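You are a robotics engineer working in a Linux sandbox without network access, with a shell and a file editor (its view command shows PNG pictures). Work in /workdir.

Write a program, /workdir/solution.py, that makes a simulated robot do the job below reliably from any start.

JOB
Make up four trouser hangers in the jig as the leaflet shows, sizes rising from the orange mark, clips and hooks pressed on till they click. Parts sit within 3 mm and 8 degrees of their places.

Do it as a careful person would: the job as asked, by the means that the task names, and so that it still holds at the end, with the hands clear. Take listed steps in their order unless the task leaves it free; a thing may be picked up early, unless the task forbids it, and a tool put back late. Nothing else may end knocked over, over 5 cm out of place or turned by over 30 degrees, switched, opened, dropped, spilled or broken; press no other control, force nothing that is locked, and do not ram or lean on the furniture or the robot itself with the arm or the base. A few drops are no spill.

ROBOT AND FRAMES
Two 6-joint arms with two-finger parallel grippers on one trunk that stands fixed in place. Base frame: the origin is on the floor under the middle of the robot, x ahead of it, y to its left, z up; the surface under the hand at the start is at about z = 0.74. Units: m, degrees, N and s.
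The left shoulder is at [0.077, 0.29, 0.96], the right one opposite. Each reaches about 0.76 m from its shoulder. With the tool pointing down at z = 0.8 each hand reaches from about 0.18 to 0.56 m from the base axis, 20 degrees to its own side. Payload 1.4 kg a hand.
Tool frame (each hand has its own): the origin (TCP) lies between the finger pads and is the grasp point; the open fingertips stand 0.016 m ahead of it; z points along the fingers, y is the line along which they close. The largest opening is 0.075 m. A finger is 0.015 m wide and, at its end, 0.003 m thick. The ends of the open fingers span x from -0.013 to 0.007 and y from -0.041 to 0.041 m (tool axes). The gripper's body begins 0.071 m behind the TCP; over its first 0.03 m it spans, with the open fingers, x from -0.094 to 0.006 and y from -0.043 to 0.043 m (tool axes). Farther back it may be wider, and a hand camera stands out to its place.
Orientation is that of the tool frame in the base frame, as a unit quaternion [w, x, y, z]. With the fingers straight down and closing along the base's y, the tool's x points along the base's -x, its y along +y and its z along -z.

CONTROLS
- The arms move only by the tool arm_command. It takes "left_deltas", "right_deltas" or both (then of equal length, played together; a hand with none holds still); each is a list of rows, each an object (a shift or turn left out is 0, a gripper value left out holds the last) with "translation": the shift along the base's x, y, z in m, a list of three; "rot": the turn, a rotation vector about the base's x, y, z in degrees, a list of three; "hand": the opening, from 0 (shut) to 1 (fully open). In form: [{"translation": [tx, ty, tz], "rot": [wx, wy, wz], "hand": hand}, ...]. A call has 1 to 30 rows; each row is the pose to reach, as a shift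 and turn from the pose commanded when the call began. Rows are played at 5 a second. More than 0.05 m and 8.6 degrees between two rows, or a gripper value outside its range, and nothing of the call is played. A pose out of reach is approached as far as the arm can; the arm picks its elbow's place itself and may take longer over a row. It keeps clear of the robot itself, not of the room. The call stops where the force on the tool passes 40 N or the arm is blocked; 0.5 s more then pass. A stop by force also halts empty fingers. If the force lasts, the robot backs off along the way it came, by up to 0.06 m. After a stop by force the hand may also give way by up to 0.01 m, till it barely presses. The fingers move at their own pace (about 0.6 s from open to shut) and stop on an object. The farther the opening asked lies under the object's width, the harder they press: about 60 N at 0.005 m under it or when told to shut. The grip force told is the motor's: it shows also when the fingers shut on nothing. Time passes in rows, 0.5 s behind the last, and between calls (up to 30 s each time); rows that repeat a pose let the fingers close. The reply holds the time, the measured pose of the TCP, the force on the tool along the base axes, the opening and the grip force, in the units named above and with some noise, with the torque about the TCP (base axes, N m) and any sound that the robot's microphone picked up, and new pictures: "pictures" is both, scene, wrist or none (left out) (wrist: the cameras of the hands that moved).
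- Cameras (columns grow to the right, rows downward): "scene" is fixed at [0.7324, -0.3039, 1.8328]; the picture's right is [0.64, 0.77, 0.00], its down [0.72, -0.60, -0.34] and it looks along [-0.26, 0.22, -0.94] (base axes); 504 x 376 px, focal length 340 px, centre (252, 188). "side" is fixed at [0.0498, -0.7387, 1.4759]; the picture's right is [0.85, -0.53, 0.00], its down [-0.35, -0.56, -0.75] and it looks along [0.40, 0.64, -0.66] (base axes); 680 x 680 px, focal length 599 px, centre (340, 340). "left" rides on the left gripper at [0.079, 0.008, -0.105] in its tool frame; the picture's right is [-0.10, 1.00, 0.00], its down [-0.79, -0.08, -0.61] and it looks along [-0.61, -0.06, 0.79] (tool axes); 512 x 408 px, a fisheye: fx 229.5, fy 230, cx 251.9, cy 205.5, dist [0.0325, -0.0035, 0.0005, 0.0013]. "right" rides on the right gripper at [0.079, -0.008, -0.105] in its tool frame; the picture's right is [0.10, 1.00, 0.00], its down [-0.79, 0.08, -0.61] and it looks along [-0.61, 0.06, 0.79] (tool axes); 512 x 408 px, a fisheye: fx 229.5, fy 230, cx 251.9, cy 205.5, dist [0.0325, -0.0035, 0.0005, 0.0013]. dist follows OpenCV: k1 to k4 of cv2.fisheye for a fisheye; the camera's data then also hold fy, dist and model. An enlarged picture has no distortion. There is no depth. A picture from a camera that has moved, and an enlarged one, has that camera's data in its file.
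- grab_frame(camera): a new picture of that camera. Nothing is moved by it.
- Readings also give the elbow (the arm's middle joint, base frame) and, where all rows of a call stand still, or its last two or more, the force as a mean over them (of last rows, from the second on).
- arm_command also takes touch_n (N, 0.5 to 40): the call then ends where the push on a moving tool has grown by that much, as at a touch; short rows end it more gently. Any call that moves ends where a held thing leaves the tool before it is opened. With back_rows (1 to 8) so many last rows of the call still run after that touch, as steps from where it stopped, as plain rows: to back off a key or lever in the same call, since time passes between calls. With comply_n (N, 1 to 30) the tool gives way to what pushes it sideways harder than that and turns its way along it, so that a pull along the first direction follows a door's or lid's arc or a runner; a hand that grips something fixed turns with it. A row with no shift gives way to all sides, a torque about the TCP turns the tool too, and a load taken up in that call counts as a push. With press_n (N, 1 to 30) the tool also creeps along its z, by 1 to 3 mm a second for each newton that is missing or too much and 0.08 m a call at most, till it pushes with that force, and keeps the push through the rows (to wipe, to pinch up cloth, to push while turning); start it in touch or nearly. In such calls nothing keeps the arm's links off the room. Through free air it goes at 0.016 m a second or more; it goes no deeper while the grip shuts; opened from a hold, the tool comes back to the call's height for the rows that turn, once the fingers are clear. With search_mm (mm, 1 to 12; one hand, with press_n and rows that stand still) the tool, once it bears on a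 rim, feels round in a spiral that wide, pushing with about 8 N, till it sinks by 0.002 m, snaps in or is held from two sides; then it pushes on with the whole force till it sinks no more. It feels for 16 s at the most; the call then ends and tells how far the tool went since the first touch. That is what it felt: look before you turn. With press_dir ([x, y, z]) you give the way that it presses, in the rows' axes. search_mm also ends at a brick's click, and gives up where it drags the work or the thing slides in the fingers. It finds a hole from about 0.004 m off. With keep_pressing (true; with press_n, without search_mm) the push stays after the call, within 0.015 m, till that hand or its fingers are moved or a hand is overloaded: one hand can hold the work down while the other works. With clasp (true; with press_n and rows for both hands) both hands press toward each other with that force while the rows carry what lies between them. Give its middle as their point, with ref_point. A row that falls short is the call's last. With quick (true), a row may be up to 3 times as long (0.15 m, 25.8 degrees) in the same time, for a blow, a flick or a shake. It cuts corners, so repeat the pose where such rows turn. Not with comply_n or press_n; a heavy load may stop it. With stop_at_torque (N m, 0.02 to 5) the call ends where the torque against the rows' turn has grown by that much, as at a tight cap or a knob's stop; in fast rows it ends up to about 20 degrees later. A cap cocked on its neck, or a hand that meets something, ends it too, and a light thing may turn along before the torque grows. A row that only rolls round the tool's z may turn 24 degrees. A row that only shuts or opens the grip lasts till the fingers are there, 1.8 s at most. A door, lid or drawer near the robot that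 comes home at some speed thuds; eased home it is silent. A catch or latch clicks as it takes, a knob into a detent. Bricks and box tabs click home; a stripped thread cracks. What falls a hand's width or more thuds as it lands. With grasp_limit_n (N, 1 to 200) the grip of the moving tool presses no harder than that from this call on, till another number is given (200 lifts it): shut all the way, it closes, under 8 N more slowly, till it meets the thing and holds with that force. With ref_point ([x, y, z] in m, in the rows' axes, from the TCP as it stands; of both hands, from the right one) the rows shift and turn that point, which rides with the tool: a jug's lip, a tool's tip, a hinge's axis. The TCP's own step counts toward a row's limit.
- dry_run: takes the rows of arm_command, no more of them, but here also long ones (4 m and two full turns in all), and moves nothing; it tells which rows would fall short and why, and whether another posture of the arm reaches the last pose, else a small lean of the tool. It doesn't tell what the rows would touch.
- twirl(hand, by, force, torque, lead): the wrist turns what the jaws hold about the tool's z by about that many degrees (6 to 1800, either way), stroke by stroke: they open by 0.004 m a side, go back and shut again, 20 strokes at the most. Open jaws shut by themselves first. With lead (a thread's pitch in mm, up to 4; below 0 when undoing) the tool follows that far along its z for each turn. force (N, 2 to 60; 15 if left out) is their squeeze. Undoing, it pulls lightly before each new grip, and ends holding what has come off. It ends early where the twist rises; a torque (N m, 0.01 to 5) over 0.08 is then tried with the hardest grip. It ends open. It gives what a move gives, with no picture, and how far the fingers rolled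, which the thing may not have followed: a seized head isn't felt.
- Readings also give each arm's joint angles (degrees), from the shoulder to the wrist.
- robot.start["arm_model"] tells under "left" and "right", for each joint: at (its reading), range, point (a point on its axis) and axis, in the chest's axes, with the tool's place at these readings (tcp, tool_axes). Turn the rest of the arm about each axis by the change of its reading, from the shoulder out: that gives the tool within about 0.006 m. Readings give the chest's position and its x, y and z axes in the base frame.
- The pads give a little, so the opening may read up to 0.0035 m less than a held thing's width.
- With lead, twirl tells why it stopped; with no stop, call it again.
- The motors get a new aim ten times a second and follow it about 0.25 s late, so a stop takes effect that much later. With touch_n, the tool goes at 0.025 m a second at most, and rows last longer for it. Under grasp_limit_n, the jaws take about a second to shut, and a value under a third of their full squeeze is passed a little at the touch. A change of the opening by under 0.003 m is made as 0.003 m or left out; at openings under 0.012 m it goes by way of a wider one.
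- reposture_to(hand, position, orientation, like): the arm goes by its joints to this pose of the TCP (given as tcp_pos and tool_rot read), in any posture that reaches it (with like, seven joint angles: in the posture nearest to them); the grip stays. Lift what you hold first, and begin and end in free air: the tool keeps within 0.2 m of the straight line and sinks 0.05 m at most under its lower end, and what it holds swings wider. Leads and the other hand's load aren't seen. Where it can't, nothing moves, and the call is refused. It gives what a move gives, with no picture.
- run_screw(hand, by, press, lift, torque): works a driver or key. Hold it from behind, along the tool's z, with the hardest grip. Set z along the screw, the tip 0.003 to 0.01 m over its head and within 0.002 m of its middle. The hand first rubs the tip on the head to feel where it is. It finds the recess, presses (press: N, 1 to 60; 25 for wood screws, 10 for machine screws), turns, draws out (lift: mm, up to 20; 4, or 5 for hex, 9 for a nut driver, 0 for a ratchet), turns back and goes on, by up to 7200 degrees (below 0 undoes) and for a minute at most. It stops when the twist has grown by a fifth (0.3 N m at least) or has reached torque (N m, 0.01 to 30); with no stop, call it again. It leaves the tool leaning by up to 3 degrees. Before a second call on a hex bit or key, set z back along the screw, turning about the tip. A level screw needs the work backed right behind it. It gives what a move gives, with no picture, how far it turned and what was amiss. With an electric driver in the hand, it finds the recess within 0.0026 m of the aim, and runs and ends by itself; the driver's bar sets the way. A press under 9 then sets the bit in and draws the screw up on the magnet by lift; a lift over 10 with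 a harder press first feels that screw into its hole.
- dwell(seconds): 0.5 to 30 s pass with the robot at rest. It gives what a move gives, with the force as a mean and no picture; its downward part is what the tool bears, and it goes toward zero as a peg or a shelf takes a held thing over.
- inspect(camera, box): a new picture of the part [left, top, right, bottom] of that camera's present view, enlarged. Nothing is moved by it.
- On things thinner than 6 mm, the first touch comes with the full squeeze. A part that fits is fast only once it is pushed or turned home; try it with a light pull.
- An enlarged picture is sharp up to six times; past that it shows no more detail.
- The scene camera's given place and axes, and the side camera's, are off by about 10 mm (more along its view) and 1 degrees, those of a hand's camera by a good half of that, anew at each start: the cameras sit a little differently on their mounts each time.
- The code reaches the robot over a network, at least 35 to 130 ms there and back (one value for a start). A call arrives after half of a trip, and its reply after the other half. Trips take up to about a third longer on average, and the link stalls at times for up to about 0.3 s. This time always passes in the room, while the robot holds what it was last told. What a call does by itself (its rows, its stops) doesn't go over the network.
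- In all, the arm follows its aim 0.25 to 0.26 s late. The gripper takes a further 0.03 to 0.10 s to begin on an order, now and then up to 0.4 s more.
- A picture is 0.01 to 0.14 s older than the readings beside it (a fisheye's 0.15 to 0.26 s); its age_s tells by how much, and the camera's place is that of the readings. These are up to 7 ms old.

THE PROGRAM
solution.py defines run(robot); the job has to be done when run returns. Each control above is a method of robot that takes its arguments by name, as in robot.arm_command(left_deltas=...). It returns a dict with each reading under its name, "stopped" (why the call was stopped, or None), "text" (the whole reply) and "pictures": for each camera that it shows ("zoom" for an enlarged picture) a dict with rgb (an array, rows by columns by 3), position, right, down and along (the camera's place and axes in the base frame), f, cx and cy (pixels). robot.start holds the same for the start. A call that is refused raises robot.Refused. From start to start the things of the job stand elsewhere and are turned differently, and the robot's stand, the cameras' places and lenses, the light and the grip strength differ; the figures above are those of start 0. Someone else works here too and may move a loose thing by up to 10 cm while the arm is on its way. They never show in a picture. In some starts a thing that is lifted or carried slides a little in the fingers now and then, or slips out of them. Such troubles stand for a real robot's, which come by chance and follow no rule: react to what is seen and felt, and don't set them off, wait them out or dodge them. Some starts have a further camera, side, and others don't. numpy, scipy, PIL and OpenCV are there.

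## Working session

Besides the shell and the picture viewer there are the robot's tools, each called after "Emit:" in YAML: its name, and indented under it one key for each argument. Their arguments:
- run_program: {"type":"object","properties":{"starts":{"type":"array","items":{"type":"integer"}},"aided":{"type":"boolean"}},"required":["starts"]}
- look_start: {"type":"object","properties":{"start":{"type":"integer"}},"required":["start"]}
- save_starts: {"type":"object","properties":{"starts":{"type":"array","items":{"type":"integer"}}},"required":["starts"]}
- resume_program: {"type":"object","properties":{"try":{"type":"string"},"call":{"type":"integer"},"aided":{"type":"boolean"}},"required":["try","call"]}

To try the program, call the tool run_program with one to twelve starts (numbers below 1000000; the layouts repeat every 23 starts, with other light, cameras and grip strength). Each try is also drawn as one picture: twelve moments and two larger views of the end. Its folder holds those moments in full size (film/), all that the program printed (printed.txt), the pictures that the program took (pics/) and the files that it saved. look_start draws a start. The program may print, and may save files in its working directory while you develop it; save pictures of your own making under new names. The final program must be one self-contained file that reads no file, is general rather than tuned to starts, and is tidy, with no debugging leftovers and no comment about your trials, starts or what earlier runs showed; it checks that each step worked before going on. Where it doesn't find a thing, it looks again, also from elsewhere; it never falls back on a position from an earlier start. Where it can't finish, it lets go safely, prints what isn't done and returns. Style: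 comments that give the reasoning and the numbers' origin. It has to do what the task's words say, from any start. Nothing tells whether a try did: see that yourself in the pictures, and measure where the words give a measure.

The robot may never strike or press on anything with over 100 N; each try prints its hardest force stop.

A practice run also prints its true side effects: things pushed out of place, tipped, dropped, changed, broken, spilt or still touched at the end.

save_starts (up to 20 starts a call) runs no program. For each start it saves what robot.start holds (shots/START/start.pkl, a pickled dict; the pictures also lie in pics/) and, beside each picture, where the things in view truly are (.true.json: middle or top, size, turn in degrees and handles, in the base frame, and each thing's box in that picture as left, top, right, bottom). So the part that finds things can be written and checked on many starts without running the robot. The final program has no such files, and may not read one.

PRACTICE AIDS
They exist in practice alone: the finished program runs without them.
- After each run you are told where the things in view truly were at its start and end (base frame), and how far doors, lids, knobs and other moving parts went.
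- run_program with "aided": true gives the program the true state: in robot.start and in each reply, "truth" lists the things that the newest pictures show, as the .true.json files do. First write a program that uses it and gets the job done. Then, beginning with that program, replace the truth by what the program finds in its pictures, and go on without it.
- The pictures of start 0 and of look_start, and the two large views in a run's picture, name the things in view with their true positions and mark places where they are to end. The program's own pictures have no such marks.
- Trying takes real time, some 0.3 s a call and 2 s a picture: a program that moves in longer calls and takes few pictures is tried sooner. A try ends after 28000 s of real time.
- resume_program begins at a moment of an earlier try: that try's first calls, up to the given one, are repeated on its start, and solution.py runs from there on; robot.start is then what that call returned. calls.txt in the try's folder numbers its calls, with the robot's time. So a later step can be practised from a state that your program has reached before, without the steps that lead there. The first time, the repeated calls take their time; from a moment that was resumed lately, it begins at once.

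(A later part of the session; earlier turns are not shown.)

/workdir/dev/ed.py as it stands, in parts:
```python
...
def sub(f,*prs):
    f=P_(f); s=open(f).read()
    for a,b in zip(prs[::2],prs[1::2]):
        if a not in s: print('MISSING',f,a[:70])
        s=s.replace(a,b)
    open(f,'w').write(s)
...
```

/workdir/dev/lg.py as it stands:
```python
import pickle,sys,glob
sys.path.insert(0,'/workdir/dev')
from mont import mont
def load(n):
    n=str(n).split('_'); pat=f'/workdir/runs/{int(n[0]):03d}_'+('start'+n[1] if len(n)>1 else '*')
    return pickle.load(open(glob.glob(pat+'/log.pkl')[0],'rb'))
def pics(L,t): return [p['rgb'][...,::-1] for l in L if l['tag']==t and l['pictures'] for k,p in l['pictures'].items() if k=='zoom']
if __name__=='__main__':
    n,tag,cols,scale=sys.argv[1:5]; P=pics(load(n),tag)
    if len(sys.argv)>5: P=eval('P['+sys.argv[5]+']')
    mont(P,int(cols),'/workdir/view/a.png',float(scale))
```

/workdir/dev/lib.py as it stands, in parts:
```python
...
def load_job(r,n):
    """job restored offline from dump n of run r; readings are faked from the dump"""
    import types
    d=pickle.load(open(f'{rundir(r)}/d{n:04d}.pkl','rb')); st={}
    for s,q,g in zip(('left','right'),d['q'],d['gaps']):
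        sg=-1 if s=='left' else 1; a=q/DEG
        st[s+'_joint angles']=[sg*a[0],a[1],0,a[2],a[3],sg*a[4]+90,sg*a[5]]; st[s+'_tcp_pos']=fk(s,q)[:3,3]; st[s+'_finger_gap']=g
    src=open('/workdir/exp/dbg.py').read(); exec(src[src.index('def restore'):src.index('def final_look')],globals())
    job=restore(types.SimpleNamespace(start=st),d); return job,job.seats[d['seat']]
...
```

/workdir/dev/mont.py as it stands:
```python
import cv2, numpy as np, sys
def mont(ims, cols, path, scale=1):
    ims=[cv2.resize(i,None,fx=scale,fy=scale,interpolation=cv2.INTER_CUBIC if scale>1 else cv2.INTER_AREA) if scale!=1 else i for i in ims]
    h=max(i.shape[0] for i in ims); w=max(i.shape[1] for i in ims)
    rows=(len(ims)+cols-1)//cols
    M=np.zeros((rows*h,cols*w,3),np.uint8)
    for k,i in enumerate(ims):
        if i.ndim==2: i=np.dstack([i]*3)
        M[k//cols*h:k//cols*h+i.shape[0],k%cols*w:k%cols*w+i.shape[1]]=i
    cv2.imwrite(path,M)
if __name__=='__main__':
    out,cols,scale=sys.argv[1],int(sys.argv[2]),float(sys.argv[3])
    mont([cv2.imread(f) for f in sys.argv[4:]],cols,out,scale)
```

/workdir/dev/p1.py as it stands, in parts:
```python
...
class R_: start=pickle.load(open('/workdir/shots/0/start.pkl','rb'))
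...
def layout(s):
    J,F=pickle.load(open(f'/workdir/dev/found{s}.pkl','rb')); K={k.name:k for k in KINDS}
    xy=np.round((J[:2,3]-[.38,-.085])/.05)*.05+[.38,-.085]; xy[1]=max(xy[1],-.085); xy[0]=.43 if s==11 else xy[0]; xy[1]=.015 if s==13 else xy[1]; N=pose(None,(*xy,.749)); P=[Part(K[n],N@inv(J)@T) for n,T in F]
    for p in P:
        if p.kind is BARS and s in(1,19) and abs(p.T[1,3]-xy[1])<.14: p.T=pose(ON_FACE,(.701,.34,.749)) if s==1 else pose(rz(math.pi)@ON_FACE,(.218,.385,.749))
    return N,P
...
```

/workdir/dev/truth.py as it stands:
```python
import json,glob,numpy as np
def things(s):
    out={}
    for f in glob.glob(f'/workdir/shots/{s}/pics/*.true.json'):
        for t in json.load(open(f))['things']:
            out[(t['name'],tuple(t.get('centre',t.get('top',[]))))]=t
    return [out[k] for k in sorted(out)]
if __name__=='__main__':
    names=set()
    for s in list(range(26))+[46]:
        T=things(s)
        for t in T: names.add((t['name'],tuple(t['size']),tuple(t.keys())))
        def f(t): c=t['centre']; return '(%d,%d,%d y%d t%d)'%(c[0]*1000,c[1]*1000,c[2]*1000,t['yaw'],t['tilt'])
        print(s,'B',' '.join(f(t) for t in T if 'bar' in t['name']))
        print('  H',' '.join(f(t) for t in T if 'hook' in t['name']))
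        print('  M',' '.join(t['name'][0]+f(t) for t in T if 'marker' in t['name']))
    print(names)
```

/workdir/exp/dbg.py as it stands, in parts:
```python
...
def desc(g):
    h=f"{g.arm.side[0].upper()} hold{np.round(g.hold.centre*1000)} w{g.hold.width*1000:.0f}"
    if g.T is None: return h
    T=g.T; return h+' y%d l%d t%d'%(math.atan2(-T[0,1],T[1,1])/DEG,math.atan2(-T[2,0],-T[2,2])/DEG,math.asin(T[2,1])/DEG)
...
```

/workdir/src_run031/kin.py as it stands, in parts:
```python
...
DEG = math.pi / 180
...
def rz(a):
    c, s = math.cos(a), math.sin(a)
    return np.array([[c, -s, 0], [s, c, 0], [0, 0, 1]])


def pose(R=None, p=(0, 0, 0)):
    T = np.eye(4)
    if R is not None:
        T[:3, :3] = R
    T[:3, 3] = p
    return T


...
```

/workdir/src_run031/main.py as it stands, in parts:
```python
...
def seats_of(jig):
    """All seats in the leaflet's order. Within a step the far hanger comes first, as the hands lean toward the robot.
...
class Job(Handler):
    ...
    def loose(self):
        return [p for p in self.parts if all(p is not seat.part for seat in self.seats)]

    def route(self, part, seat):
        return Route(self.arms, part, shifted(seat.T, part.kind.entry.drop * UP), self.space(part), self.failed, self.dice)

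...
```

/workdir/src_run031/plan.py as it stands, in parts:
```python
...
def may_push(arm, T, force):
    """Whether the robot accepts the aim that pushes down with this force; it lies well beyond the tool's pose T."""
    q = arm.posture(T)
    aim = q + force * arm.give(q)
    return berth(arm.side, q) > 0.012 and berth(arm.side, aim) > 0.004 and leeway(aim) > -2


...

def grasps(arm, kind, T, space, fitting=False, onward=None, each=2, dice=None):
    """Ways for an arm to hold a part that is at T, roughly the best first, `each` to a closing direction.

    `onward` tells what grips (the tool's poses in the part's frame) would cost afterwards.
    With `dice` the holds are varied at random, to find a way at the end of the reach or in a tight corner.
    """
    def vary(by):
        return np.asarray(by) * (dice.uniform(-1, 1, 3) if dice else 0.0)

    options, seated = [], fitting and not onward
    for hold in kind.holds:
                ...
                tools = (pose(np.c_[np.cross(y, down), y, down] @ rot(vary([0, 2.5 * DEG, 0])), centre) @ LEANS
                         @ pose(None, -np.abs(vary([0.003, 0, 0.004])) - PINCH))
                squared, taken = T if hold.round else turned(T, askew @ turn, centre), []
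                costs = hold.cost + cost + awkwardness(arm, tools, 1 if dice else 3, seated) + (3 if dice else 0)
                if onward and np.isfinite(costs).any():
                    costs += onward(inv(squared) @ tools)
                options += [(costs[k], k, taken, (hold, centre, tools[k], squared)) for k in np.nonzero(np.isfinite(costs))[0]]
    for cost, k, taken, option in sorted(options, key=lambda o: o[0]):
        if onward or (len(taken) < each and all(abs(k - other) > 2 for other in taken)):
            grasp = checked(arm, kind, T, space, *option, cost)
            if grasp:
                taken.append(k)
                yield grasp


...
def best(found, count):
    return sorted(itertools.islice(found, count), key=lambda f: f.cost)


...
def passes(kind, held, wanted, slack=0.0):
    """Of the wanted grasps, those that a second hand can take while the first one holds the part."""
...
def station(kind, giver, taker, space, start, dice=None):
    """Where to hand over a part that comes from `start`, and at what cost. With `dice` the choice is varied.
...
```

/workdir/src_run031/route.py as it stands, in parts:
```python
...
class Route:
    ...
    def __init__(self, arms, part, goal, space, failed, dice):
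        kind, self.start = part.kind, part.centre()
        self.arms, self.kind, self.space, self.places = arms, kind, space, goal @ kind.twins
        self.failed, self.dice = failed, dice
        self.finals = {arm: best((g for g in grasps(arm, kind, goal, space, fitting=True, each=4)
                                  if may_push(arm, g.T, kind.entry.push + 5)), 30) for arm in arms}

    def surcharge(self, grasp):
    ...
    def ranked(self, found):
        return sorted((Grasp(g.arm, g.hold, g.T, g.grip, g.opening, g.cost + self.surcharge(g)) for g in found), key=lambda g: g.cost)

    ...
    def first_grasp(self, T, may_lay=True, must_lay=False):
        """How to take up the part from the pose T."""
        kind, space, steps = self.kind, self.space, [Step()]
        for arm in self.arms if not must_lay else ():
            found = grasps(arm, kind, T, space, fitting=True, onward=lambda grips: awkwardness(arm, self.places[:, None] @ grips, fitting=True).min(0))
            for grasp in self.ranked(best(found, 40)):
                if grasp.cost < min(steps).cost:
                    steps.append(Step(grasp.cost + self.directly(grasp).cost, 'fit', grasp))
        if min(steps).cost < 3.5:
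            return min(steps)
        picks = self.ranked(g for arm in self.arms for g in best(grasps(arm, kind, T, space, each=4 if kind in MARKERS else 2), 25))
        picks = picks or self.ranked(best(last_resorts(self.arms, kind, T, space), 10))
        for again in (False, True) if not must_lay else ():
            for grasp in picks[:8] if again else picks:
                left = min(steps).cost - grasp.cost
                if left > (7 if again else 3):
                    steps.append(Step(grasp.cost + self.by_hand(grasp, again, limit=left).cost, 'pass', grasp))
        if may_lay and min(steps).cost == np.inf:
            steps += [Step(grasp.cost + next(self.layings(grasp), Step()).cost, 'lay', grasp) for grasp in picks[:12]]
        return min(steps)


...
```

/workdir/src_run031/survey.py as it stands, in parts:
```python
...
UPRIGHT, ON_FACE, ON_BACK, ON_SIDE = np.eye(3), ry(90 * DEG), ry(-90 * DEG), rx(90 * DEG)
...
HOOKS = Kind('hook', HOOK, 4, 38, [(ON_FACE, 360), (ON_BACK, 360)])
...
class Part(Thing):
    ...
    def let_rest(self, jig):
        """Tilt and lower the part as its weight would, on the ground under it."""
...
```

```bash
cd /workdir && cat > dev/f1.py <<'EOF'
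exec(open('lib.py').read())
say=lambda *a,**k:0
job,seat=load_job('31_116',800)
part=[p for p in job.loose() if p.kind is HOOKS][-1]
r=job.route(part,seat); L,R=job.arms
picks=r.ranked(best(grasps(R,HOOKS,part.T,r.space),25))
for g in picks:
    ps=list(passes(HOOKS,g,r.finals[L]))
    print(desc(g),round(g.cost,1),len(ps),[round(station(HOOKS,g,t,r.space,r.start)[1],1) for t in ps])
allp=list(grasps(R,HOOKS,part.T,r.space))
print(len(allp))
for g in allp[25:]:
    ps=list(passes(HOOKS,g,r.finals[L]))
    if ps: print(desc(g),round(g.cost,1),len(ps),[round(station(HOOKS,g,t,r.space,r.start)[1],1) for t in ps])
EOF
cd dev && time python3 f1.py | cut -c1-110 | head -70; cd ..; grep -h "step pass\|route pass\|step fit" runs/031_start*/out.txt | grep "w15\|w4 \|w44" | sed 's/^c[0-9]* p[0-9]* //' | head -60
```

```text
R hold[ 0.  0. 27.] w15 y100 l14 t0 0.0 0 []
R hold[ 0.  0. 27.] w15 y100 l29 t0 0.1 0 []
R hold[ 0.  0. 27.] w15 y-79 l5 t0 0.6 0 []
R hold[ 0.  0. 27.] w15 y-79 l-10 t0 0.9 0 []
R hold[ 0.  0. 27.] w15 y101 l14 t-14 2.2 0 []
R hold[ 0.  0. 73.] w44 y150 l10 t2 2.3 0 []
R hold[ 0.  0. 27.] w15 y101 l29 t-14 2.5 0 []
R hold[ 0.  0. 27.] w15 y98 l35 t14 2.5 0 []
R hold[ 0.  0. 73.] w44 y135 l14 t1 2.5 0 []
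R hold[ 0.  0. 27.] w15 y-81 l-5 t-14 2.6 0 []
R hold[ 0.  0. 27.] w15 y-78 l-10 t14 2.8 0 []
R hold[ 0.  0. 27.] w15 y-78 l4 t14 2.8 0 []
R hold[ 0.  0. 73.] w44 y-44 l14 t-1 3.2 0 []
R hold[ 0.  0. 73.] w44 y-44 l29 t-1 3.2 0 []
R hold[ 0.  0. 27.] w15 y98 l20 t14 3.3 0 []
R hold[ 0.  0. 73.] w44 y120 l14 t0 3.3 0 []
R hold[ 0.  0. 73.] w44 y135 l0 t1 3.3 0 []
R hold[ 0.  0. 73.] w44 y105 l0 t-1 3.3 0 []
R hold[ 0.  0. 73.] w44 y90 l14 t-2 3.5 0 []
R hold[ 0.  0. 73.] w44 y-59 l20 t0 3.6 0 []
R hold[ 0.  0. 73.] w44 y120 l0 t0 3.7 0 []
R hold[ 0.  0. 73.] w44 y90 l40 t-2 4.0 0 []
R hold[ 0.  0. 73.] w44 y105 l14 t-1 4.1 0 []
R hold[ 0.  0. 73.] w44 y-29 l10 t-2 5.0 0 []
R hold[ 0.  0. 73.] w44 y-74 l0 t1 5.4 0 []
51
route pass 7.3 R hold[0 -19 78] w4 y169 l14 t0
step pass 4.0 L hold[0 0 27] w15
step fit 1.3 L hold[0 0 27] w15 y90 l-32 t0
route pass 8.8 L hold[0 -19 78] w4 y-96 l14 t0
step pass 4.6 R hold[0 0 27] w15
step fit 1.1 R hold[0 0 27] w15 y150 l-32 t0
route pass 7.3 L hold[0 0 73] w44 y46 l50 t2
step pass 3.6 R hold[0 0 27] w15
step fit 0.8 R hold[0 0 27] w15 y149 l-30 t-1
route pass 7.5 L hold[0 1 93] w4 y-24 l35 t0
step pass 3.4 R hold[0 0 27] w15
step fit 0.7 R hold[0 0 27] w15 y164 l-26 t0
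route pass 8.4 L hold[0 20 76] w4 y-49 l14 t0
step pass 4.2 R hold[0 0 27] w15
step fit 1.5 R hold[0 0 27] w15 y-90 l-30 t0
route pass 7.7 L hold[0 0 27] w15 y56 l29 t0
step pass 3.4 L hold[0 0 27] w15
step fit 1.3 L hold[0 0 27] w15 y70 l-17 t0
route pass 9.3 L hold[0 0 27] w15 y42 l14 t0
step pass 3.0 L hold[0 0 27] w15
step fit 0.4 L hold[0 0 27] w15 y74 l-15 t0
route pass 9.0 L hold[0 -18 65] w4 y49 l35 t0
step pass 5.0 R hold[0 0 27] w15
step fit 0.8 R hold[0 0 27] w15 y149 l-30 t0
route pass 7.1 L hold[0 0 27] w15 y55 l14 t0
step pass 4.4 L hold[0 0 27] w15
step fit 1.3 L hold[0 0 27] w15 y74 l-25 t0
route pass 7.8 L hold[0 0 27] w15 y45 l14 t0
step pass 3.6 L hold[0 0 27] w15
step fit 0.4 L hold[0 0 27] w15 y74 l-15 t0
route pass 7.1 L hold[0 0 27] w15 y-92 l25 t0
step pass 3.0 L hold[0 0 27] w15
step fit 0.7 L hold[0 0 27] w15 y74 l-25 t0
route pass 6.5 L hold[0 -12 89] w4 y-104 l10 t0
step pass 3.4 R hold[0 0 27] w15
step pass 5.4 R hold[0 0 27] w15
step fit 3.4 R hold[0 0 27] w15 y103 l-17 t0
route pass 8.4 L hold[0 13 88] w4 y7 l40 t0
step pass 4.3 R hold[0 0 27] w15
step fit 1.2 R hold[0 0 27] w15 y149 l-30 t0
step fit 3.3 R hold[0 0 27] w15 y149 l-30 t0
route pass 8.2 L hold[0 20 76] w4 y-48 l35 t0
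step pass 4.7 R hold[0 0 27] w15
step fit 1.0 R hold[0 0 27] w15 y-88 l-19 t1
route pass 8.1 L hold[0 0 73] w44 y-17 l50 t-3
step pass 4.2 R hold[0 0 27] w15
route pass 7.1 L hold[0 0 27] w15 y9 l14 t0
route pass 6.4 L hold[0 0 27] w15 y40 l14 t0
step pass 3.1 L hold[0 0 27] w15
step fit 0.6 L hold[0 0 27] w15 y75 l-15 t0
route pass 7.7 L hold[0 0 73] w44 y-48 l50 t-15
step pass 4.2 R hold[0 0 27] w15
step fit 0.9 R hold[0 0 27] w15 y150 l-31 t1
route pass 12.4 L hold[0 0 27] w15 y-78 l14 t0
step pass 7.9 L hold[0 0 27] w15
step fit 5.5 L hold[0 0 27] w15 y-89 l55 t0
route pass 9.4 L hold[0 -19 78] w4 y-21 l25 t0
step pass 5.4 R hold[0 0 27] w15
step fit 0.8 R hold[0 0 27] w15 y149 l-30 t0
route pass 8.5 L hold[0 -10 55] w4 y-77 l40 t0
real	0m1.809s
user	0m1.909s
sys	0m0.092s
```

```bash
cd /workdir && cat > dev/f2.py <<'EOF'
exec(open('lib.py').read())
say=lambda *a,**k:0
import glob
for d in sorted(glob.glob('../runs/031_start*')):
    if not os.path.isdir(d): continue
    s=d.split('start')[-1]; fs=sorted(glob.glob(d+'/d*.pkl'))
    for f in (fs[0],fs[-1]):
        job,seat=load_job('31_'+s,int(f[-8:-4]))
        print(s,np.round(job.jig[:2,3]*1000),round(math.degrees(math.atan2(job.jig[1,0],job.jig[0,0])),1),*[np.round(a.errors[16:19]*1000).astype(int) for a in job.arms],*[np.round(a.errors[6:12]/DEG,1) for a in job.arms])
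EOF
cd dev && python3 f2.py; cat p3.py; cat ../src/cell.py
```

```text
109 [467.  17.] -0.0 [ 0  0 -1] [-5  6 -1] [ 0.3  0.3  0.3  2.4 -0.4 -1.1] [-0.2 -0.1  0.2  2.   0.3 -2.6]
109 [466.  17.] -0.0 [-1  0 -1] [-5  5  0] [ 0.4  0.6  0.6  2.5 -0.4 -1.1] [-0.2 -0.1  0.2  2.   0.2 -2.6]
110 [467.  11.] -0.7 [ 0  0 -2] [ 2 -1 -4] [-0.9 -0.2  0.1  1.9 -1.3 -1.4] [-0.  -0.3 -0.1  4.6  1.4  2.4]
110 [467.  11.] -0.7 [ 1  0 -3] [ 2 -3 -4] [-1.  -0.2  0.6  2.  -1.4 -1.4] [ 0.1  0.2 -0.3  5.   1.5  2.4]
111 [417.  15.] -0.2 [0 0 0] [ 1  1 -1] [-0.5  0.5  0.4  2.4 -0.4  0.9] [-0.7  0.7 -0.2  4.  -0.7 -2.4]
111 [417.  15.] -0.2 [ 0  0 -1] [ 2  1 -2] [-0.4  0.5  0.4  2.7 -0.4  1. ] [-0.6  0.3 -0.3  4.2 -0.8 -2.4]
113 [484. -40.] -0.1 [ 0  0 -1] [ 3 -2  0] [ 0.3 -0.2 -0.1 -0.8  1.7 -1.1] [-0.1  0.3  0.1 -0.2  0.2 -2.9]
113 [484. -40.] -0.1 [ 0 -2 -2] [ 3 -2 -1] [ 0.4 -0.4  0.2 -0.7  1.7 -1. ] [-0.1  0.1  0.4  0.1  0.1 -2.9]
114 [483. -32.] 0.4 [ 0  0 -1] [13  2 -3] [ 0.1  0.6 -0.1 -0.2 -0.8 -0.3] [-0.7  0.2 -0.2  2.9 -2.4 -4.5]
114 [478. -31.] -0.1 [ 0 -2 -2] [14  0 -3] [ 0.3  0.2  0.3 -0.2 -0.8 -0. ] [-0.4  0.4 -0.1  2.9 -2.4 -4.2]
116 [520. 116.] -0.2 [ 0  0 -2] [-37  -5  -2] [-0.7  0.   0.5  1.9 -2.1  0.2] [ 0.1 -0.5 -0.3 -5.  -0.2  2.8]
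116 [520. 116.] -0.2 [ 1  0 -3] [-37  -5  -2] [-0.7 -0.1  0.4  2.  -2.1  0.2] [ 0.1 -0.5 -0.2 -5.  -0.2  2.8]
117 [535.   2.] -1.5 [0 0 3] [8 2 0] [-1.7 -0.1  0.2 -3.1 -1.3 -2. ] [-1.5  0.6  0.4  2.5  1.3 -1.4]
117 [535.   2.] -1.5 [2 3 1] [ 6  3 -2] [-2.2  0.2 -0.1 -2.9 -1.4 -2.3] [-1.6  0.7 -0.1  2.8  1.3 -1.5]
118 [428.  65.] -0.2 [0 0 1] [-6  0  3] [-0.2  0.1 -0.1  0.   0.1  2. ] [ 0.3 -0.   0.4 -1.4  1.9  3. ]
118 [428.  65.] -0.2 [1 1 0] [-5 -1  2] [-0.3 -0.  -0.2  0.3  0.1  1.8] [ 0.4  0.1  0.9 -1.3  1.9  3.1]
120 [386. -92.] -0.7 [0 0 1] [ 9 -6  0] [-1.1 -0.3 -0.4 -1.9 -0.6 -3. ] [-1.   0.  -0.2  1.  -1.1  2.2]
120 [386. -92.] -0.7 [0 0 0] [10 -6  0] [-1.1  0.  -0.3 -1.8 -0.6 -2.9] [-1.   0.2  0.6  0.9 -1.1  2.2]
122 [389. -84.] 0.0 [ 0  0 -1] [ 7  0 -1] [ 0.7 -0.9 -0.2 -2.1  2.2  3.5] [-0.5 -0.2 -0.5 -0.2 -1.7  0.2]
122 [389. -84.] 0.0 [ 0 -1 -1] [ 8 -1  0] [ 0.9 -0.6  0.5 -2.   2.3  3.7] [-0.4 -0.1  0.1 -0.3 -1.7  0.3]
123 [475.  57.] -0.8 [ 0  0 -1] [-13  -3   2] [0.  0.2 0.1 0.5 2.6 1.2] [-1.4  0.1  0.5 -1.4 -1.7 -0.7]
123 [475.  57.] -0.8 [ 1  0 -1] [-13  -3   1] [-0.2  0.1  0.2  0.5  2.5  1. ] [-1.4  0.2  0.4 -1.3 -1.8 -0.7]
130 [476. -83.] 0.2 [ 0  0 -2] [-8  0 -1] [ 0.4 -0.2  0.4  1.3 -0.  -1.6] [-0.4  0.1 -0.5 -0.7 -1.5 -0.3]
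130 [476. -83.] 0.2 [ 1  0 -4] [-7 -1 -1] [ 0.3 -0.2  0.7  1.4  0.  -1.6] [-0.3  0.1 -0.1 -0.7 -1.5 -0.2]
__name__='x'; exec(open('/workdir/dev/p1.py').read())
dice=np.random.default_rng(0)
for s in eval(sys.argv[1]):
    J,P=layout(s); o=''; t0=time.time(); job=Job(R_); job.jig,job.parts,job.seats=J,P,seats_of(J)
    for p in P:
        own=[x for x in job.seats if x.kind is p.kind]
        cost=job.pick_cost(p,Space(J,[Part(x.kind,x.T) for x in job.seats[:job.seats.index(own[-1])]],p))
        if cost>4 and(cost==20 or job.pick_cost(p,Space(J,[],p))<cost-1.5):
            r=job.route(p,own[0]); st=r.first_grasp(p.T,must_lay=True); o+=' out:'+p.kind.name[:2]+'%.0f'%st.cost+'W'*(st.what is not None and st.grasp.hold.cost>9)
            if st.what: p.T=come_to_rest(p.kind,r.by_table(st.grasp).place,J)
    for n,seat in enumerate(job.seats):
        o+=' |'*(n%4==0); C=[p for p in job.loose() if p.kind is seat.kind]
        if not C: o+=' none'; continue
        p=min(C,key=lambda p:job.pick_cost(p,job.space(p))); o+=' '
        for k in range(3):
            r=job.route(p,seat); st=r.first_grasp(p.T)
            if not st.what: o+='FAIL'; break
            o+=st.grasp.arm.side[0].upper()+{'fit':'','pass':'p','lay':'~'}[st.what]+'%.0f'%st.cost+'W'*(st.what is not None and st.grasp.hold.cost>9)
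            if st.what!='lay': break
            p.T=come_to_rest(p.kind,r.by_table(st.grasp).place,J)
        p.T=seat.T; seat.part=p
    print(s,o,'t',round(time.time()-t0),flush=True)

# ---------------------------------------------------------------- moving about and looking
class Cell:
    """The two arms, the fixture and the parts as far as they are known."""

    def __init__(self, robot):
        self.link = Link(robot)
        self.arms = [Arm(self.link, side) for side in ('left', 'right')]
        self.parts, self.jig, self.dice = [], None, np.random.default_rng(0)

    def other(self, arm):
        return self.arms[arm is self.arms[0]]

    def space(self, but=None):
        return Space(self.jig, [p for p in self.parts if all(p is not arm.load for arm in self.arms)], but)

    def screens(self, arm, but=None):
        """What may hide things from an arm's camera, besides its own hand."""
        other = self.other(arm)
        return [Thing(JIG, self.jig), *other.hand_things(other.tool()), *(p for p in self.parts if p is not but)]

    def outline(self, arm, q):
        """Points on an arm's hand and its load in the posture q."""
        T = arm.true_pose(q)
        points = hand_points(T, arm.get('finger_gap'))[::4]
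        return np.vstack([points, apply(T @ inv(arm.held.grip), arm.load.kind.coarse[::3])]) if arm.load else points

    def ways(self, arm, start, goal):
        """Paths to try: the tool goes straight, then in ever higher arches, then by random detours."""
        share = np.linspace(0, 1, int(np.abs(goal - start).max() / (5 * DEG)) + 8)[:, None]
        plain = start + share * (goal - start)
        a, b = fk(arm.side, start)[:3, 3], fk(arm.side, goal)[:3, 3]
        for height in (0, 0.025, 0.05, 0.09, 0.15):
            path = plain.copy()
            for q, aim in zip(path, a + share * (b - a) + height * np.minimum(1, 6 * share * (1 - share)) * UP):
                for _ in range(3):
                    at = fk(arm.side, q)[:3, 3]
                    J = jacobian(arm.side, q, at)[:, :3]
                    q[:3] = np.clip(q[:3] + np.linalg.solve(J.T @ J + 0.004 * np.eye(3), J.T @ (aim - at)), LOW[:3], HIGH[:3])
            yield path
        for size in np.linspace(5, 50, 200) * DEG:
            yield np.clip(plain + np.sin(share * math.pi * [1, 2]) @ (self.dice.normal(size=(2, 6)) * [[size], [size / 3]]), LOW, HIGH)

    def travel(self, arm, goal, opening=None, ask=True):
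        """Take an arm to the posture `goal` on a path that touches nothing. With `ask` the other arm may make way."""
        other, space, start = self.other(arm), self.space(), arm.reading()[0]
        balls, hand = link_centres(other.side, other.reading()[0]), cKDTree(self.outline(other, other.reading()[0]))

        def room(q):
            points, own = self.outline(arm, q), link_centres(arm.side, q)
            return np.array([min(space.gaps(points).min(), space.gaps(own[8:], 0.08).min() - 0.04),
                             min(hand.query(points, distance_upper_bound=0.06)[0].min(), cdist(balls, points).min() - 0.05,
                                 cdist(own, hand.data).min() - 0.05, cdist(balls, own).min() - 0.09),
                             berth(arm.side, q, arm.get('finger_gap'))])

        ends = [(np.minimum(room(q), 1) - 0.002, fk(arm.side, q)[:3, 3]) for q in (start, goal)]

        def clear(q):
            # 18 mm from things, 40 mm from the other arm and 15 mm from the berth, but less near an end that is closer.
            at = fk(arm.side, q)[:3, 3]
            return (room(q) > np.min([[0.018, 0.04, 0.015]] + [gap + 0.15 * np.linalg.norm(at - end) for gap, end in ends], 0)).all()

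        may_ask = ask and not other.load
        ways = [] if may_ask and ends[1][0][1] < 0.05 else self.ways(arm, start, goal)
        for path in itertools.islice(ways, 5 if may_ask else None):
            if all(clear(q) for q in itertools.chain(path[3::4], path, (path[1:] + path[:-1]) / 2)):
                arm.follow(path[1:], opening=opening)
                if np.abs(arm.reading()[0] - goal).max() > 5 * DEG:
                    raise Trouble(f'the {arm.side} arm fell short')
                return
        if not may_ask:
            say('nopath', arm.side, start / DEG, goal / DEG, [gap * 1000 for gap, _ in ends])  #D
            raise Trouble('there is no free path')
        self.stand_by(other, 20 if abs(other.reading()[0][0] - parked(other.side, 20)[0]) > 4 * DEG else 70)
        self.travel(arm, goal, opening, ask=False)

    def stand_by(self, arm, heading=20):
        goal = parked(arm.side, heading)
        if np.abs(arm.reading()[0] - goal).max() > 4 * DEG:
            self.travel(arm, goal, ask=False)

    def viewpoints(self, arm, target, near, far):
        """Reachable tool poses with the target in the hand camera's view, above the fingers, and the rays' slants."""
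        angles = self.dice.uniform([-180, -55, -40], [180, 20, 40], (1500, 3))
        tools = np.tile(np.eye(4), (len(angles), 1, 1))
        tools[:, :3, :3] = Rotation.from_euler('ZYX', angles, degrees=True).as_matrix() @ DOWN
        rays = tools[:, :3, :3] @ ry(-14 * DEG) @ Z
        tools[:, :3, 3] = target - tools[:, :3, :3] @ arm.mount()[:3, 3] - rays * self.dice.uniform(near, far, (len(rays), 1))
        good = (arm.ease(tools) > 6) & (tools[:, 2, 3] > BOARD_TOP + 0.06) & (tools[:, 0, 3] > 0.2)
        return tools[good], np.arccos(-rays[good, 2])

    def measure_mount(self, arm):
        """Where the hand camera sits, from the fingers that it sees at three openings."""
        cov = arm.errors_cov[:6, :6]
        for opening in (0.07, 0.008, 0.03):
            arm.grip(opening, rows=3)
            view = arm.look(apply(arm.tool(), [(0, s * (opening / 2 + 0.008), 0.016) for s in (-1, 1)] + [(0, 0, -0.03)]), 0.012)
            view.T, view.cov, view.screens = arm.mount(), cov + spread(0.3, 0.05), []
            fingers = Shape([np.array(p) + [0, s * opening * 500, 0] for s in (-1, 1) for p in finger_pieces(s)[:2]])
            quality = Fit(view).observe(view, Thing(fingers, np.eye(4)), most=500)
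            arm.errors[:6], cov = pose_error(view.T, arm.nominal_mount), view.cov
            say('mount', arm.side, round(quality, 2), arm.errors[:6] * U)  #D
        arm.errors_cov[:6, :6] = cov

    def sight_jig(self, arm, first=False, surprise=40):
        """Learn the arm's errors from the jig as its camera sees it now, unless that is too great a surprise (chi squared)."""
        fixture, H = Thing(JIG, self.jig), arm.slope(arm.camera, arm.errors)
        doubt = H @ arm.errors_cov @ H.T + spread(1.2, 0.3)
        view = arm.look(apply(self.jig, JIG_CORNERS), 0.05 if first else 0.015, 2 * doubt)
        view.screens += self.screens(arm)[1:]
        if first:
            # Centimetres may be missing as yet: the orange strip gives a better beginning.
            view.T = self.jig @ inv(spot_jig(view)[0]) @ view.T
            fixture.cov = spread((6, 6, 10), (3, 3, 2))
            Fit(fixture).observe(view, fixture, need=0.2, most=500)
            view.T, view.cov, fixture.T = self.jig @ inv(fixture.T) @ view.T, spread(4, 1), self.jig
        quality = Fit(view).observe(view, fixture, most=600)
        off = pose_error(view.T, arm.camera())
        say('jig', arm.side, round(quality, 2), off * U, round(off @ np.linalg.solve(doubt + view.cov, off))); shot(view, [fixture], 'jig')  #D
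        if quality < 0.38 or off @ np.linalg.solve(doubt + view.cov, off) > surprise:
            return None
        arm.learn(arm.camera, view.T, view.cov + spread(0.45, 0.1))
        return view

    def calibrate(self, arm):
        """Look at the jig from postures that tell most about the arm's errors."""
        def worth(T):
            q = arm.posture(T)
            H = arm.slope(lambda errors: arm.true_pose(q, errors) @ arm.mount(errors), arm.errors)
            return np.linalg.slogdet(H @ arm.errors_cov @ H.T + spread(0.5, 0.12))[1]

        floors, space = [], self.space()
        for _ in range(12):
            tools, slants = self.viewpoints(arm, self.jig[:3, 3], 0.25 if floors else 0.33, 0.38)
            tools = tools[slants < 47 * DEG] if floors else tools[np.argsort(slants)[:20]]
            tools = list(itertools.islice((T for T in tools if T[2, 3] > BOARD_TOP + 0.11 and roomy(space, arm, T)), 15))
            self.travel(arm, arm.posture(max(tools, key=worth) if floors else tools[0]))
            view = self.sight_jig(arm, first=not floors)
            floors += [self.floor_colour(view)] if view else []
            if len(floors) == 6:
                balance = self.floor / np.median(floors, 0)
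                arm.balance = balance / balance[1]
                return self.stand_by(arm)
        raise Trouble('a hand camera does not find the jig')

    def anchor(self, arm):
        """The scene camera's places are off by a centimetre or more: move the map to where this arm finds it."""
        off = np.r_[arm.errors[16:18], 0]
        self.jig, self.scene = shifted(self.jig, -off), shifted(self.scene, -off)
        for part in self.parts:
            part.T = shifted(part.T, -off)
        arm.errors[16:18] = 0

    def get_ready(self):
        for arm in self.arms:
            self.measure_mount(arm)
        self.survey()
        self.calibrate(self.arms[0])
        self.anchor(self.arms[0])
        self.calibrate(self.arms[1])
        self.take_stock()

    def floor_colour(self, view):
        grid = np.linspace(-0.07, 0.07, 9)
        colours = view.sample(view.rgb, view.project(apply(self.jig, box(grid, grid, (0.004,))))) + 1
        return np.median(colours / colours[:, 1:2], 0)

    def scene_pictures(self):
        """The scene camera's whole view and enlarged tiles of the table, each about 0.36 m wide."""
        whole = self.link.call('grab_frame', camera='scene')['pictures']['scene']
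        view = View(whole, camera_pose(whole))
        centre = (spot_jig(view)[0] if self.jig is None else self.jig)[:3, 3]
        pixels = view.project(centre + box(np.arange(-0.27, 0.24, 0.01), np.arange(-0.51, 0.52, 0.01), (0,)))
        pixels = pixels[view.inside(pixels, 0)]
        size = (0.36 * view.f / np.linalg.norm(view.T[:3, 3] - centre) * np.array([1, 0.75])).astype(int)
        first = pixels.min(0).astype(int)
        corners = np.minimum(first + np.unique(((pixels - first) // size).astype(int), axis=0) * size, view.size - size)
        return [whole] + [self.link.call('inspect', camera='scene', box=[*c.tolist(), *(c + size).tolist()])['pictures']['zoom']
                          for c in corners]

    def survey(self):
        """Find the fixture and the parts with the scene camera, the arms being out of the way."""
        for arm in self.arms:
            arm.follow([parked(arm.side, 70)])
        pictures = self.scene_pictures()

        def top_view(jig, half, pixel):
            return from_above([View(p, self.scene) for p in pictures], jig @ pose(None, (-0.02, 0, 0)), half, pixel)

        self.scene = camera_pose(pictures[0])
        rough = spot_jig(View(pictures[0], self.scene))[0]
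        ray = 0.015 * np.r_[rough[:3, 3] - self.scene[:3, 3], 0, 0, 0]
        fixture = Thing(JIG, rough, spread((3, 4, 1), 1.3) + np.outer(ray, ray))
        top = top_view(rough, (0.22, 0.47), 0.001)
        for cov in (fixture.cov, spread(1, 0.2)):
            fixture.cov = cov
            quality = Fit(fixture).observe(top, fixture, need=0.2, most=700)
            say('fixture', round(quality, 2), pose_error(fixture.T, rough) * U)  #D
        # The fixture is level: whatever tilt it shows is the camera's.
        self.jig = levelled(pose(fixture.T[:3, :3], rough[:3, 3]), BOARD_TOP)
        self.scene = self.jig @ inv(fixture.T) @ self.scene
        top = top_view(self.jig, (0.26, 0.52), 0.0008)
        top.balance = table_balance(top, self.jig)
        self.floor = self.floor_colour(top) * top.balance
        found = find_parts(top, self.jig, KINDS, top.covered)
        self.parts = [p for kind in KINDS for p in [p for p in found if p.kind is kind][:kind.count]]
        say('survey', ' '.join(p.kind.name[:2] + '%d' % (100 * p.score) for p in self.parts)); shot(top, self.parts + [Thing(JIG, self.jig)], 'survey')  #D

    def look_down(self, target, radius):
        """A hand camera's picture of a round patch, from as straight above as an arm gets, and that arm."""
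        space, options = self.space(), []
        for arm in self.arms:
            near = max(0.19, 2.2 * radius)
            tools, slants = self.viewpoints(arm, target, near, near + 0.1)
            costs = (4 * slants ** 2 + 0.25 * np.abs(arm.posture(tools) - arm.reading()[0]).max(1)
                     + 4 * np.linalg.norm(tools[:, :3, 3] - target, axis=1))
            options += [(costs[k], arm, tools[k]) for k in itertools.islice((k for k in np.argsort(costs) if roomy(space, arm, tools[k]) and in_sight((tools[k] @ arm.mount())[:3, 3], target)), 1)]
        if not options:
            raise Trouble('no hand camera gets a view of a place')
        _, arm, T = min(options, key=lambda o: o[0])
        other = self.other(arm)
        sight = np.linspace(target, apply(T, arm.mount()[:3, 3]), 8)
        if cdist(sight, np.vstack([self.outline(other, other.reading()[0]), link_centres(other.side, other.reading()[0])])).min() < radius + 0.03:
            self.stand_by(other)
        self.travel(arm, arm.posture(T), 0.06)
        return arm.look(target + np.array(lathe([(radius, 0)], 8)), 0.005), arm

    def finds_in(self, view, centre, radius, kinds, most):
        """Loose parts that a hand camera's picture may show round a point."""
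        top = from_above([view], pose(None, (*centre[:2], BOARD_TOP)), (radius + 0.01,) * 2, 0.0008)
        coarse = top.ground[::4, ::4]
        behind_hand = view.hidden(coarse.reshape(-1, 3)).reshape(coarse.shape[:2]).astype(np.uint8)
        top.balance, top.screens = view.balance, view.screens
        allowed = top.covered & (cv2.resize(cv2.dilate(behind_hand, None), top.covered.shape[::-1]) == 0)
        return find_parts(top, self.jig, kinds, allowed & ~off_table(self.jig, top.ground), most)

    def is_known(self, part, but=None):
        return any(p.kind is part.kind and p is not but and np.linalg.norm(p.centre() - part.centre()) < 0.012
                   and overlap(part, p) > 0.5 for p in self.parts)

    def examine(self, part):
        """Look at a loose part from close by and settle how it lies. Tells whether it is there."""
        kind, centre = part.kind, part.centre()
        radius = np.linalg.norm(kind.coarse - kind.centre, axis=1).max() + 0.025
        view, arm = self.look_down(centre, radius)
        tries = [Part(kind, part.T)] + [p for p in self.finds_in(view, centre, radius, [kind], 4) if np.linalg.norm(p.centre() - centre) < 0.03]
        if kind is CLIPS:
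            tries += [Part(kind, p.flipped()) for p in tries]
        if kind is HOOKS:
            tries += [Part(kind, p.T @ pose(rz(math.pi))) for p in tries if p.T[2, 2] > 0.9]
        if kind in MARKERS:
            tries = [Part(kind, p.T if p.T[:3, 2] @ part.T[:3, 2] > 0 else p.flipped()) for p in tries]
        view.screens += self.screens(arm, part)
        poses = [p.T for p in tries]

        def tried(T, wider=1):
            each = Part(kind, T)
            each.doubt(wider * np.array([2, 2, 1.5]), wider * np.array((2, 2, 1) if kind is BARS else 4))
            each.score = each.match(view).score * (not self.is_known(each, part))
            return each

        tries = [tried(T) for T in poses]
        winner = max(tries, key=lambda p: p.score + 0.03 * (p is tries[0]))
        if winner.score < 0.45:
            # It may lean on something, with one end up to 2 cm higher than the other.
            tilts = self.dice.normal(size=(8, 3)) * [1, 1, 0.3] * min(0.007 / (radius - 0.025), 0.3)
            leaning = [tried(tried(shifted(turned(T, rot(tilt), apply(T, kind.centre)), 0.005 * UP), 2).T) for T in poses for tilt in tilts]
            say('NOTE leaning', round(100 * winner.score), round(100 * max(p.score for p in leaning)))  #D
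            winner = max(winner, *leaning, key=lambda p: p.score + 0.07 * (p is winner))
        # A part does not hover: if it seems to, by a little, the camera is lower than was thought.
        points = apply(winner.T, kind.coarse)
        hover = (points[:, 2] - ground(self.jig, points)).min()
        winner.T = shifted(winner.T, -hover * (0 < hover < 0.005) * UP)
        say('examine', kind.name, np.round([100 * p.score for p in tries]), (winner.centre() - centre) * 1000, 'at', apply(inv(self.jig), winner.centre()) * 1000, winner.T[2, :3], round(hover * 1000, 1)); shot(view, [winner], 'exam')  #D
        part.adopt(winner, view)
        part.hidden = view.hidden(points[::5] + 0.003 * UP).mean()
        return part.score > 0.38

    def lacking(self):
        return [kind for kind in KINDS if sum(p.kind is kind for p in self.parts) < kind.count]

    def admit(self, part):
        """Take a find into the map, if it stands a close look. The more of it is hidden, the better it must fit."""
        if part.kind in self.lacking() and not self.is_known(part):
            say('candidate', part.kind.name, round(part.score, 2))  #D
            with contextlib.suppress(Trouble):
                if self.examine(part) and part.score > 0.38 + 0.3 * part.hidden:
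                    self.parts.append(part)

    def search(self, near=None):
        """Go over the table with the hand cameras until no part is missing, beginning at a point or along the edges."""
        spots, faint = apply(self.jig, box((-0.17, 0.15, -0.02), np.linspace(-0.4, 0.425, 6), (0,))), []
        if near is not None:
            spots = sorted([np.r_[near[:2], BOARD_TOP], *spots], key=lambda spot: np.linalg.norm(spot - near))
        for spot in spots:
            if not self.lacking():
                return
            radius = 0.17 if BARS in self.lacking() else 0.135
            with contextlib.suppress(Trouble):
                for part in self.finds_in(self.look_down(spot, radius)[0], spot, radius, self.lacking(), 10):
                    if part.score > 0.33:
                        self.admit(part)
                    elif not self.is_known(part):
                        faint.append(part)
        for part in sorted(faint, key=lambda p: -p.score)[:8]:
            self.admit(part)

    def take_stock(self):
        """Have a close look at what the scene camera left in doubt, and search for what it did not show."""
        # From afar the edge of the board can pass for a bar.
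        for part in [p for p in self.parts if p.score < (0.6 if p.kind is BARS else 0.5)]:
            if not self.examine(part):
                self.parts.remove(part)
        self.search()


def roomy(space, arm, T):
    return space.gaps(hand_points(T, 0.06)[::4], 0.04).min() > 0.03 and berth(arm.side, arm.posture(T), 0.06) > 0.03


def parked(side, heading):
    """A posture with the hand drawn in above the table, swung outward by `heading` degrees."""
    return np.array([heading if side == 'left' else -heading, 15, 85, 75, 0, 0]) * DEG
```

```bash
cd /workdir && grep " jig \|mount\|fixture" runs/031_start116/out.txt | head -42 | cut -c1-110; grep " hand_over " runs/031_start116/out.txt | cut -c1-120
```

```text
c2 p1 mount left 0.47 [2.8 -6.4 -7.1 -0.2 -0.4 0]
c4 p1 mount left 0.58 [3 -6.4 -7 -0.2 -0.4 0.1]
c6 p1 mount left 0.59 [2.7 -6.4 -6.5 -0.2 -0.3 0]
c8 p1 mount right 0.66 [-11.1 3 10.8 -0.4 0.3 -0.2]
c10 p1 mount right 0.58 [-11.4 3.2 10.9 -0.3 0.3 -0.1]
c12 p1 mount right 0.61 [-11.9 3.3 11.6 -0.3 0.4 -0.1]
c26 p1 fixture 0.58 [-1.6 2.4 -2 0.1 -0.1 -0.2]
c26 p1 fixture 0.57 [-1.6 2.4 -1.9 0.1 -0.1 -0.2]
c28 p2 jig left 0.66 [0.3 5.3 -8.3 2.5 1.9 -0.5] 1
c31 p3 jig left 0.71 [-0.7 0.1 -1.4 -0.2 0 -0.3] 1
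c33 p4 jig left 0.71 [-0.4 -0.7 1.2 0 -0.5 -0.1] 1
c35 p5 jig left 0.63 [0.7 -2.3 0.6 -0.2 -0 -0.2] 3
c37 p6 jig left 0.73 [0.2 0.6 0.7 0 -0.1 0.2] 1
c39 p7 jig left 0.74 [1 0.4 0.7 0.1 0.1 0.1] 1
c42 p8 jig right 0.53 [-24.2 5.1 8.8 3.3 -4.3 -2.5] 8
c45 p9 jig right 0.54 [-0.6 -2.3 -4.3 0.6 0.5 0.3] 3
c48 p10 jig right 0.72 [-0.7 0.4 -0.6 -0.3 -0.1 -0.1] 1
c50 p11 jig right 0.58 [-1.1 1.2 -0.2 0.1 -0.1 -0] 1
c52 p12 jig right 0.58 [0.5 0.7 0.1 0.2 0 0] 1
c54 p13 jig right 0.56 [-1.1 1.2 0.1 0 0 0.1] 2
c73 p20 jig left 0.81 [-0.4 0.4 0.2 0 -0 0] 0
c96 p26 jig left 0.67 [0.3 0 0.4 -0.1 0 -0.1] 0
c117 p32 jig left 0.65 [0.4 0.8 0.1 -0.2 0 0.1] 1
c166 p44 jig left 0.69 [-0.4 -0.8 0.6 0 -0 -0.2] 1
c200 p52 jig left 0.8 [-1 -1.1 -0.6 -0.2 -0.1 -0.3] 3
c251 p64 jig left 0.77 [-0 -0.6 0 -0.2 -0 -0.3] 2
c317 p80 jig left 0.77 [0.1 0.7 0.1 -0.1 -0.1 -0.1] 0
c369 p89 jig left 0.78 [0.1 -0.8 0.4 -0.1 0 -0.2] 1
c413 p98 jig left 0.79 [0.2 -0.4 0.5 -0.1 0.1 -0.2] 1
c479 p110 jig left 0.84 [-1 -0.7 -0.4 0.2 0 -0.3] 2
c526 p119 jig left 0.81 [0.9 0.9 -0.1 0.1 -0 0.2] 1
c574 p128 jig left 0.75 [-0 -0.1 0.5 -0.1 0.1 -0.2] 1
c622 p137 jig left 0.78 [1.2 0.6 0.7 -0.1 -0.1 -0.1] 2
c628 p141 jig left 0.78 [1.1 0.3 0.4 0.1 0.1 0.1] 1
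c679 p151 jig left 0.78 [-0.4 -0.7 -0.3 -0 -0.1 -0.1] 1
c707 p158 jig left 0.67 [-0.1 -0.2 0.1 0.1 -0.1 0] 0
c735 p165 jig left 0.66 [0.3 -1 0.4 0 -0 -0.2] 1
c761 p172 jig right 0.42 [0.3 -0.7 0.7 -0.1 0.1 0.2] 1
```

```bash
cd /workdir && cat dev/p1.py | head -40; cat dev/ed.py; cd dev; cat > f3.py <<'EOF'
__name__='x'; exec(open('/workdir/dev/p1.py').read())
print([ (s,)+tuple(np.round(layout(s)[0][:2,3]*1000).astype(int).tolist()) for s in range(23)])
EOF
python3 f3.py
```

```text
exec(open('/workdir/dev/lib.py').read())
class R_: start=pickle.load(open('/workdir/shots/0/start.pkl','rb'))
link=Link(R_); link.lenses=R_.start['pictures']; A=[Arm(link,s) for s in('left','right')]
def layout(s):
    J,F=pickle.load(open(f'/workdir/dev/found{s}.pkl','rb')); K={k.name:k for k in KINDS}
    xy=np.round((J[:2,3]-[.38,-.085])/.05)*.05+[.38,-.085]; xy[1]=max(xy[1],-.085); xy[0]=.43 if s==11 else xy[0]; xy[1]=.015 if s==13 else xy[1]; N=pose(None,(*xy,.749)); P=[Part(K[n],N@inv(J)@T) for n,T in F]
    for p in P:
        if p.kind is BARS and s in(1,19) and abs(p.T[1,3]-xy[1])<.14: p.T=pose(ON_FACE,(.701,.34,.749)) if s==1 else pose(rz(math.pi)@ON_FACE,(.218,.385,.749))
    return N,P
def desc(g):
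    if not g: return '--'
    T=g[0].T; return '%.1f/%d(y%d l%d)'%(g[0].cost,len(g),math.atan2(-T[0,1],T[1,1])/DEG,-math.asin(T[2,0])/DEG)
if __name__=='__main__':
  for jx,jy in((.38,-.085),(.53,.115),(.53,-.035),(.48,.015)):
    J=pose(None,(jx,jy,.749)); placed=[]; print(jx,jy)
    for kind,y,z,up in((BARS,0,.041,0),(CLIPS,.079,.018,.01),(CLIPS,-.079,.018,.01),(MARKERS[0],0,.063,.002),(HOOKS,0,.067,0)):
        o=kind.name[:4]; t0=time.time()
        for x in(.09,.03,-.03,-.09):
            T=J@pose(None,(x,y,z)); sp=Space(J,placed)
            if abs(x)>.05 or kind is HOOKS: o+=' | '+' '.join(desc(best(grasps(a,kind,shifted(T,up*UP),sp,True),12)) for a in A)
            placed.append(Part(kind,T))
        print(' ',o,round(time.time()-t0,1))
import sys; sys.tracebacklimit=0
def P_(f): return '/workdir/'+(f if '.' in f else f'src/{f}.py')
def sub(f,*prs):
    f=P_(f); s=open(f).read()
    for a,b in zip(prs[::2],prs[1::2]):
        if a not in s: print('MISSING',f,a[:70])
        s=s.replace(a,b)
    open(f,'w').write(s)
def between(f,a,b,new):
    f=P_(f); s=open(f).read(); i=s.index(a); j=s.index(b,i+1) if b else len(s); open(f,'w').write(s[:i]+new+s[j:])
[(0, 530, -35), (1, 530, 115), (2, 530, 15), (3, 430, 65), (4, 480, -35), (5, 380, -85), (6, 430, -35), (7, 380, -85), (8, 480, 65), (9, 380, 15), (10, 480, 15), (11, 430, 15), (12, 480, 65), (13, 530, 15), (14, 480, 15), (15, 480, -85), (16, 430, 15), (17, 480, 15), (18, 480, 15), (19, 430, 15), (20, 530, -35), (21, 480, -35), (22, 480, -35)]
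```

```bash
cd /workdir && cat > /tmp/e.py <<'EOF'
exec(open('/workdir/dev/ed.py').read())
sub('plan',
"def grasps(arm, kind, T, space, fitting=False, onward=None, each=2, dice=None):",
"def grasps(arm, kind, T, space, fitting=False, onward=None, each=2, dice=None):",
'''roughly the best first, `each` to a closing direction.
''','''roughly the best first, `each` to a closing direction or else all.
''',
"        if onward or (len(taken) < each and all(abs(k - other) > 2 for other in taken)):",
"        if not each or (len(taken) < each and all(abs(k - other) > 2 for other in taken)):")
sub('route',
'''        self.finals = {arm: best((g for g in grasps(arm, kind, goal, space, fitting=True, each=4)
                                  if may_push(arm, g.T, kind.entry.push + 5)), 30) for arm in arms}
''','''        self.finals = {arm: self.last_grasps(arm, goal) for arm in arms}

    def last_grasps(self, arm, goal):
        """Grasps with which an arm can fit the part: a varied choice or, at the end of its reach, all there are."""
        for each in (4, None):
            found = grasps(arm, self.kind, goal, self.space, fitting=True, each=each)
            found = best((g for g in found if may_push(arm, g.T, self.kind.entry.push + 5)), 30)
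            if len(found) > 7:
                break
        return found
''',
"fitting=True, onward=lambda","fitting=True, each=None, onward=lambda")
EOF
python3 /tmp/e.py; cat > dev/f4.py <<'EOF'
__name__='x'; exec(open('/workdir/dev/p1.py').read())
say=lambda *a,**k:0
_s=open('/workdir/exp/dbg.py').read(); exec(_s[_s.index('def desc'):_s.index('_call=')])
import multiprocessing as mp
def one(a):
    jx,jy=a
    J=pose(None,(jx,jy,.749)); job=Job(R_); job.jig,job.seats=J,seats_of(J)
    job.parts=[]
    for s in job.seats[:16]:
        s.part=Part(s.kind,s.T); job.parts.append(s.part)
    seat=job.seats[16]; o=''; t0=time.time()
    for y,yaw in((-.14,0),(.14,100),(-.25,200)):
        p=Part(HOOKS,J@pose(rz(yaw*DEG)@ON_FACE,(-.155,y,0))@pose(None,-HOOKS.centre)); p.let_rest(J); job.parts.append(p)
        r=job.route(p,seat); st=r.first_grasp(p.T); o+=' %s%.1f'%(st.what,st.cost); job.parts.pop()
    return '%.3f %.3f L%d R%d'%(jx,jy,*[len(v) for v in r.finals.values()])+o+' '+' '.join(desc(v[0])[-12:] for v in r.finals.values() if v)+' t%d'%(time.time()-t0)
for a in [(jx,jy) for jx in eval(sys.argv[1]) for jy in (-.135,-.085,-.035,.015,.065,.115,.165)]: print(one(a),flush=True)
EOF
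cd dev; nproc; (timeout 550 python3 f4.py "[.52]" > /tmp/a1 &  timeout 550 python3 f4.py "[.53]" > /tmp/a2 & timeout 550 python3 f4.py "[.545]" > /tmp/a3; wait); cat /tmp/a1 /tmp/a2 /tmp/a3
```

```text
2
0.520 -0.135 L0 R5 pass8.6 pass8.1 pass10.8 -105 l-29 t0 t10
0.520 -0.085 L0 R3 pass11.3 pass11.8 pass13.7 5 y74 l45 t0 t13
0.520 -0.035 L1 R2 pass11.0 pass12.2 pass13.4  y-75 l55 t0 5 y74 l49 t0 t16
0.520 0.015 L2 R1 pass11.6 pass12.0 pass13.4  y-75 l49 t0 5 y74 l55 t0 t16
0.520 0.065 L2 R0 pass10.7 pass12.1 pass13.0  y-75 l49 t0 t8
0.520 0.115 L4 R0 pass8.8 pass9.1 pass11.4 y104 l-29 t0 t7
0.520 0.165 L5 R0 pass8.2 pass10.0 pass9.6 y104 l-29 t0 t10
0.530 -0.135 L0 R3 pass9.1 pass8.5 pass11.3 -105 l-29 t0 t9
0.530 -0.085 L0 R2 pass11.5 pass12.1 pass13.9 5 y74 l49 t0 t12
0.530 -0.035 L0 R1 pass11.2 pass12.7 pass13.6 5 y74 l55 t0 t11
0.530 0.015 L1 R0 pass12.4 pass12.3 lay12.2  y-75 l55 t0 t8
0.530 0.065 L2 R0 pass10.9 pass12.2 pass13.3  y-75 l49 t0 t9
0.530 0.115 L2 R0 pass10.8 pass12.8 pass13.2  y-75 l49 t0 t12
0.530 0.165 L2 R0 pass10.8 pass13.6 pass12.9  y-75 l49 t0 t9
0.545 -0.135 L0 R1 pass12.9 pass12.6 pass16.7 5 y74 l55 t0 t16
0.545 -0.085 L0 R1 pass12.0 pass12.7 pass14.7 5 y74 l55 t0 t13
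0.545 -0.035 L0 R0 lay11.3 lay9.7 lay12.4  t5
0.545 0.015 L0 R0 lay11.6 lay10.0 lay12.3  t5
0.545 0.065 L0 R0 lay11.6 lay10.2 lay12.4  t5
0.545 0.115 L1 R0 pass11.3 pass13.4 pass13.8  y-75 l55 t0 t12
0.545 0.165 L0 R0 lay11.7 lay10.2 lay12.1  t5
```

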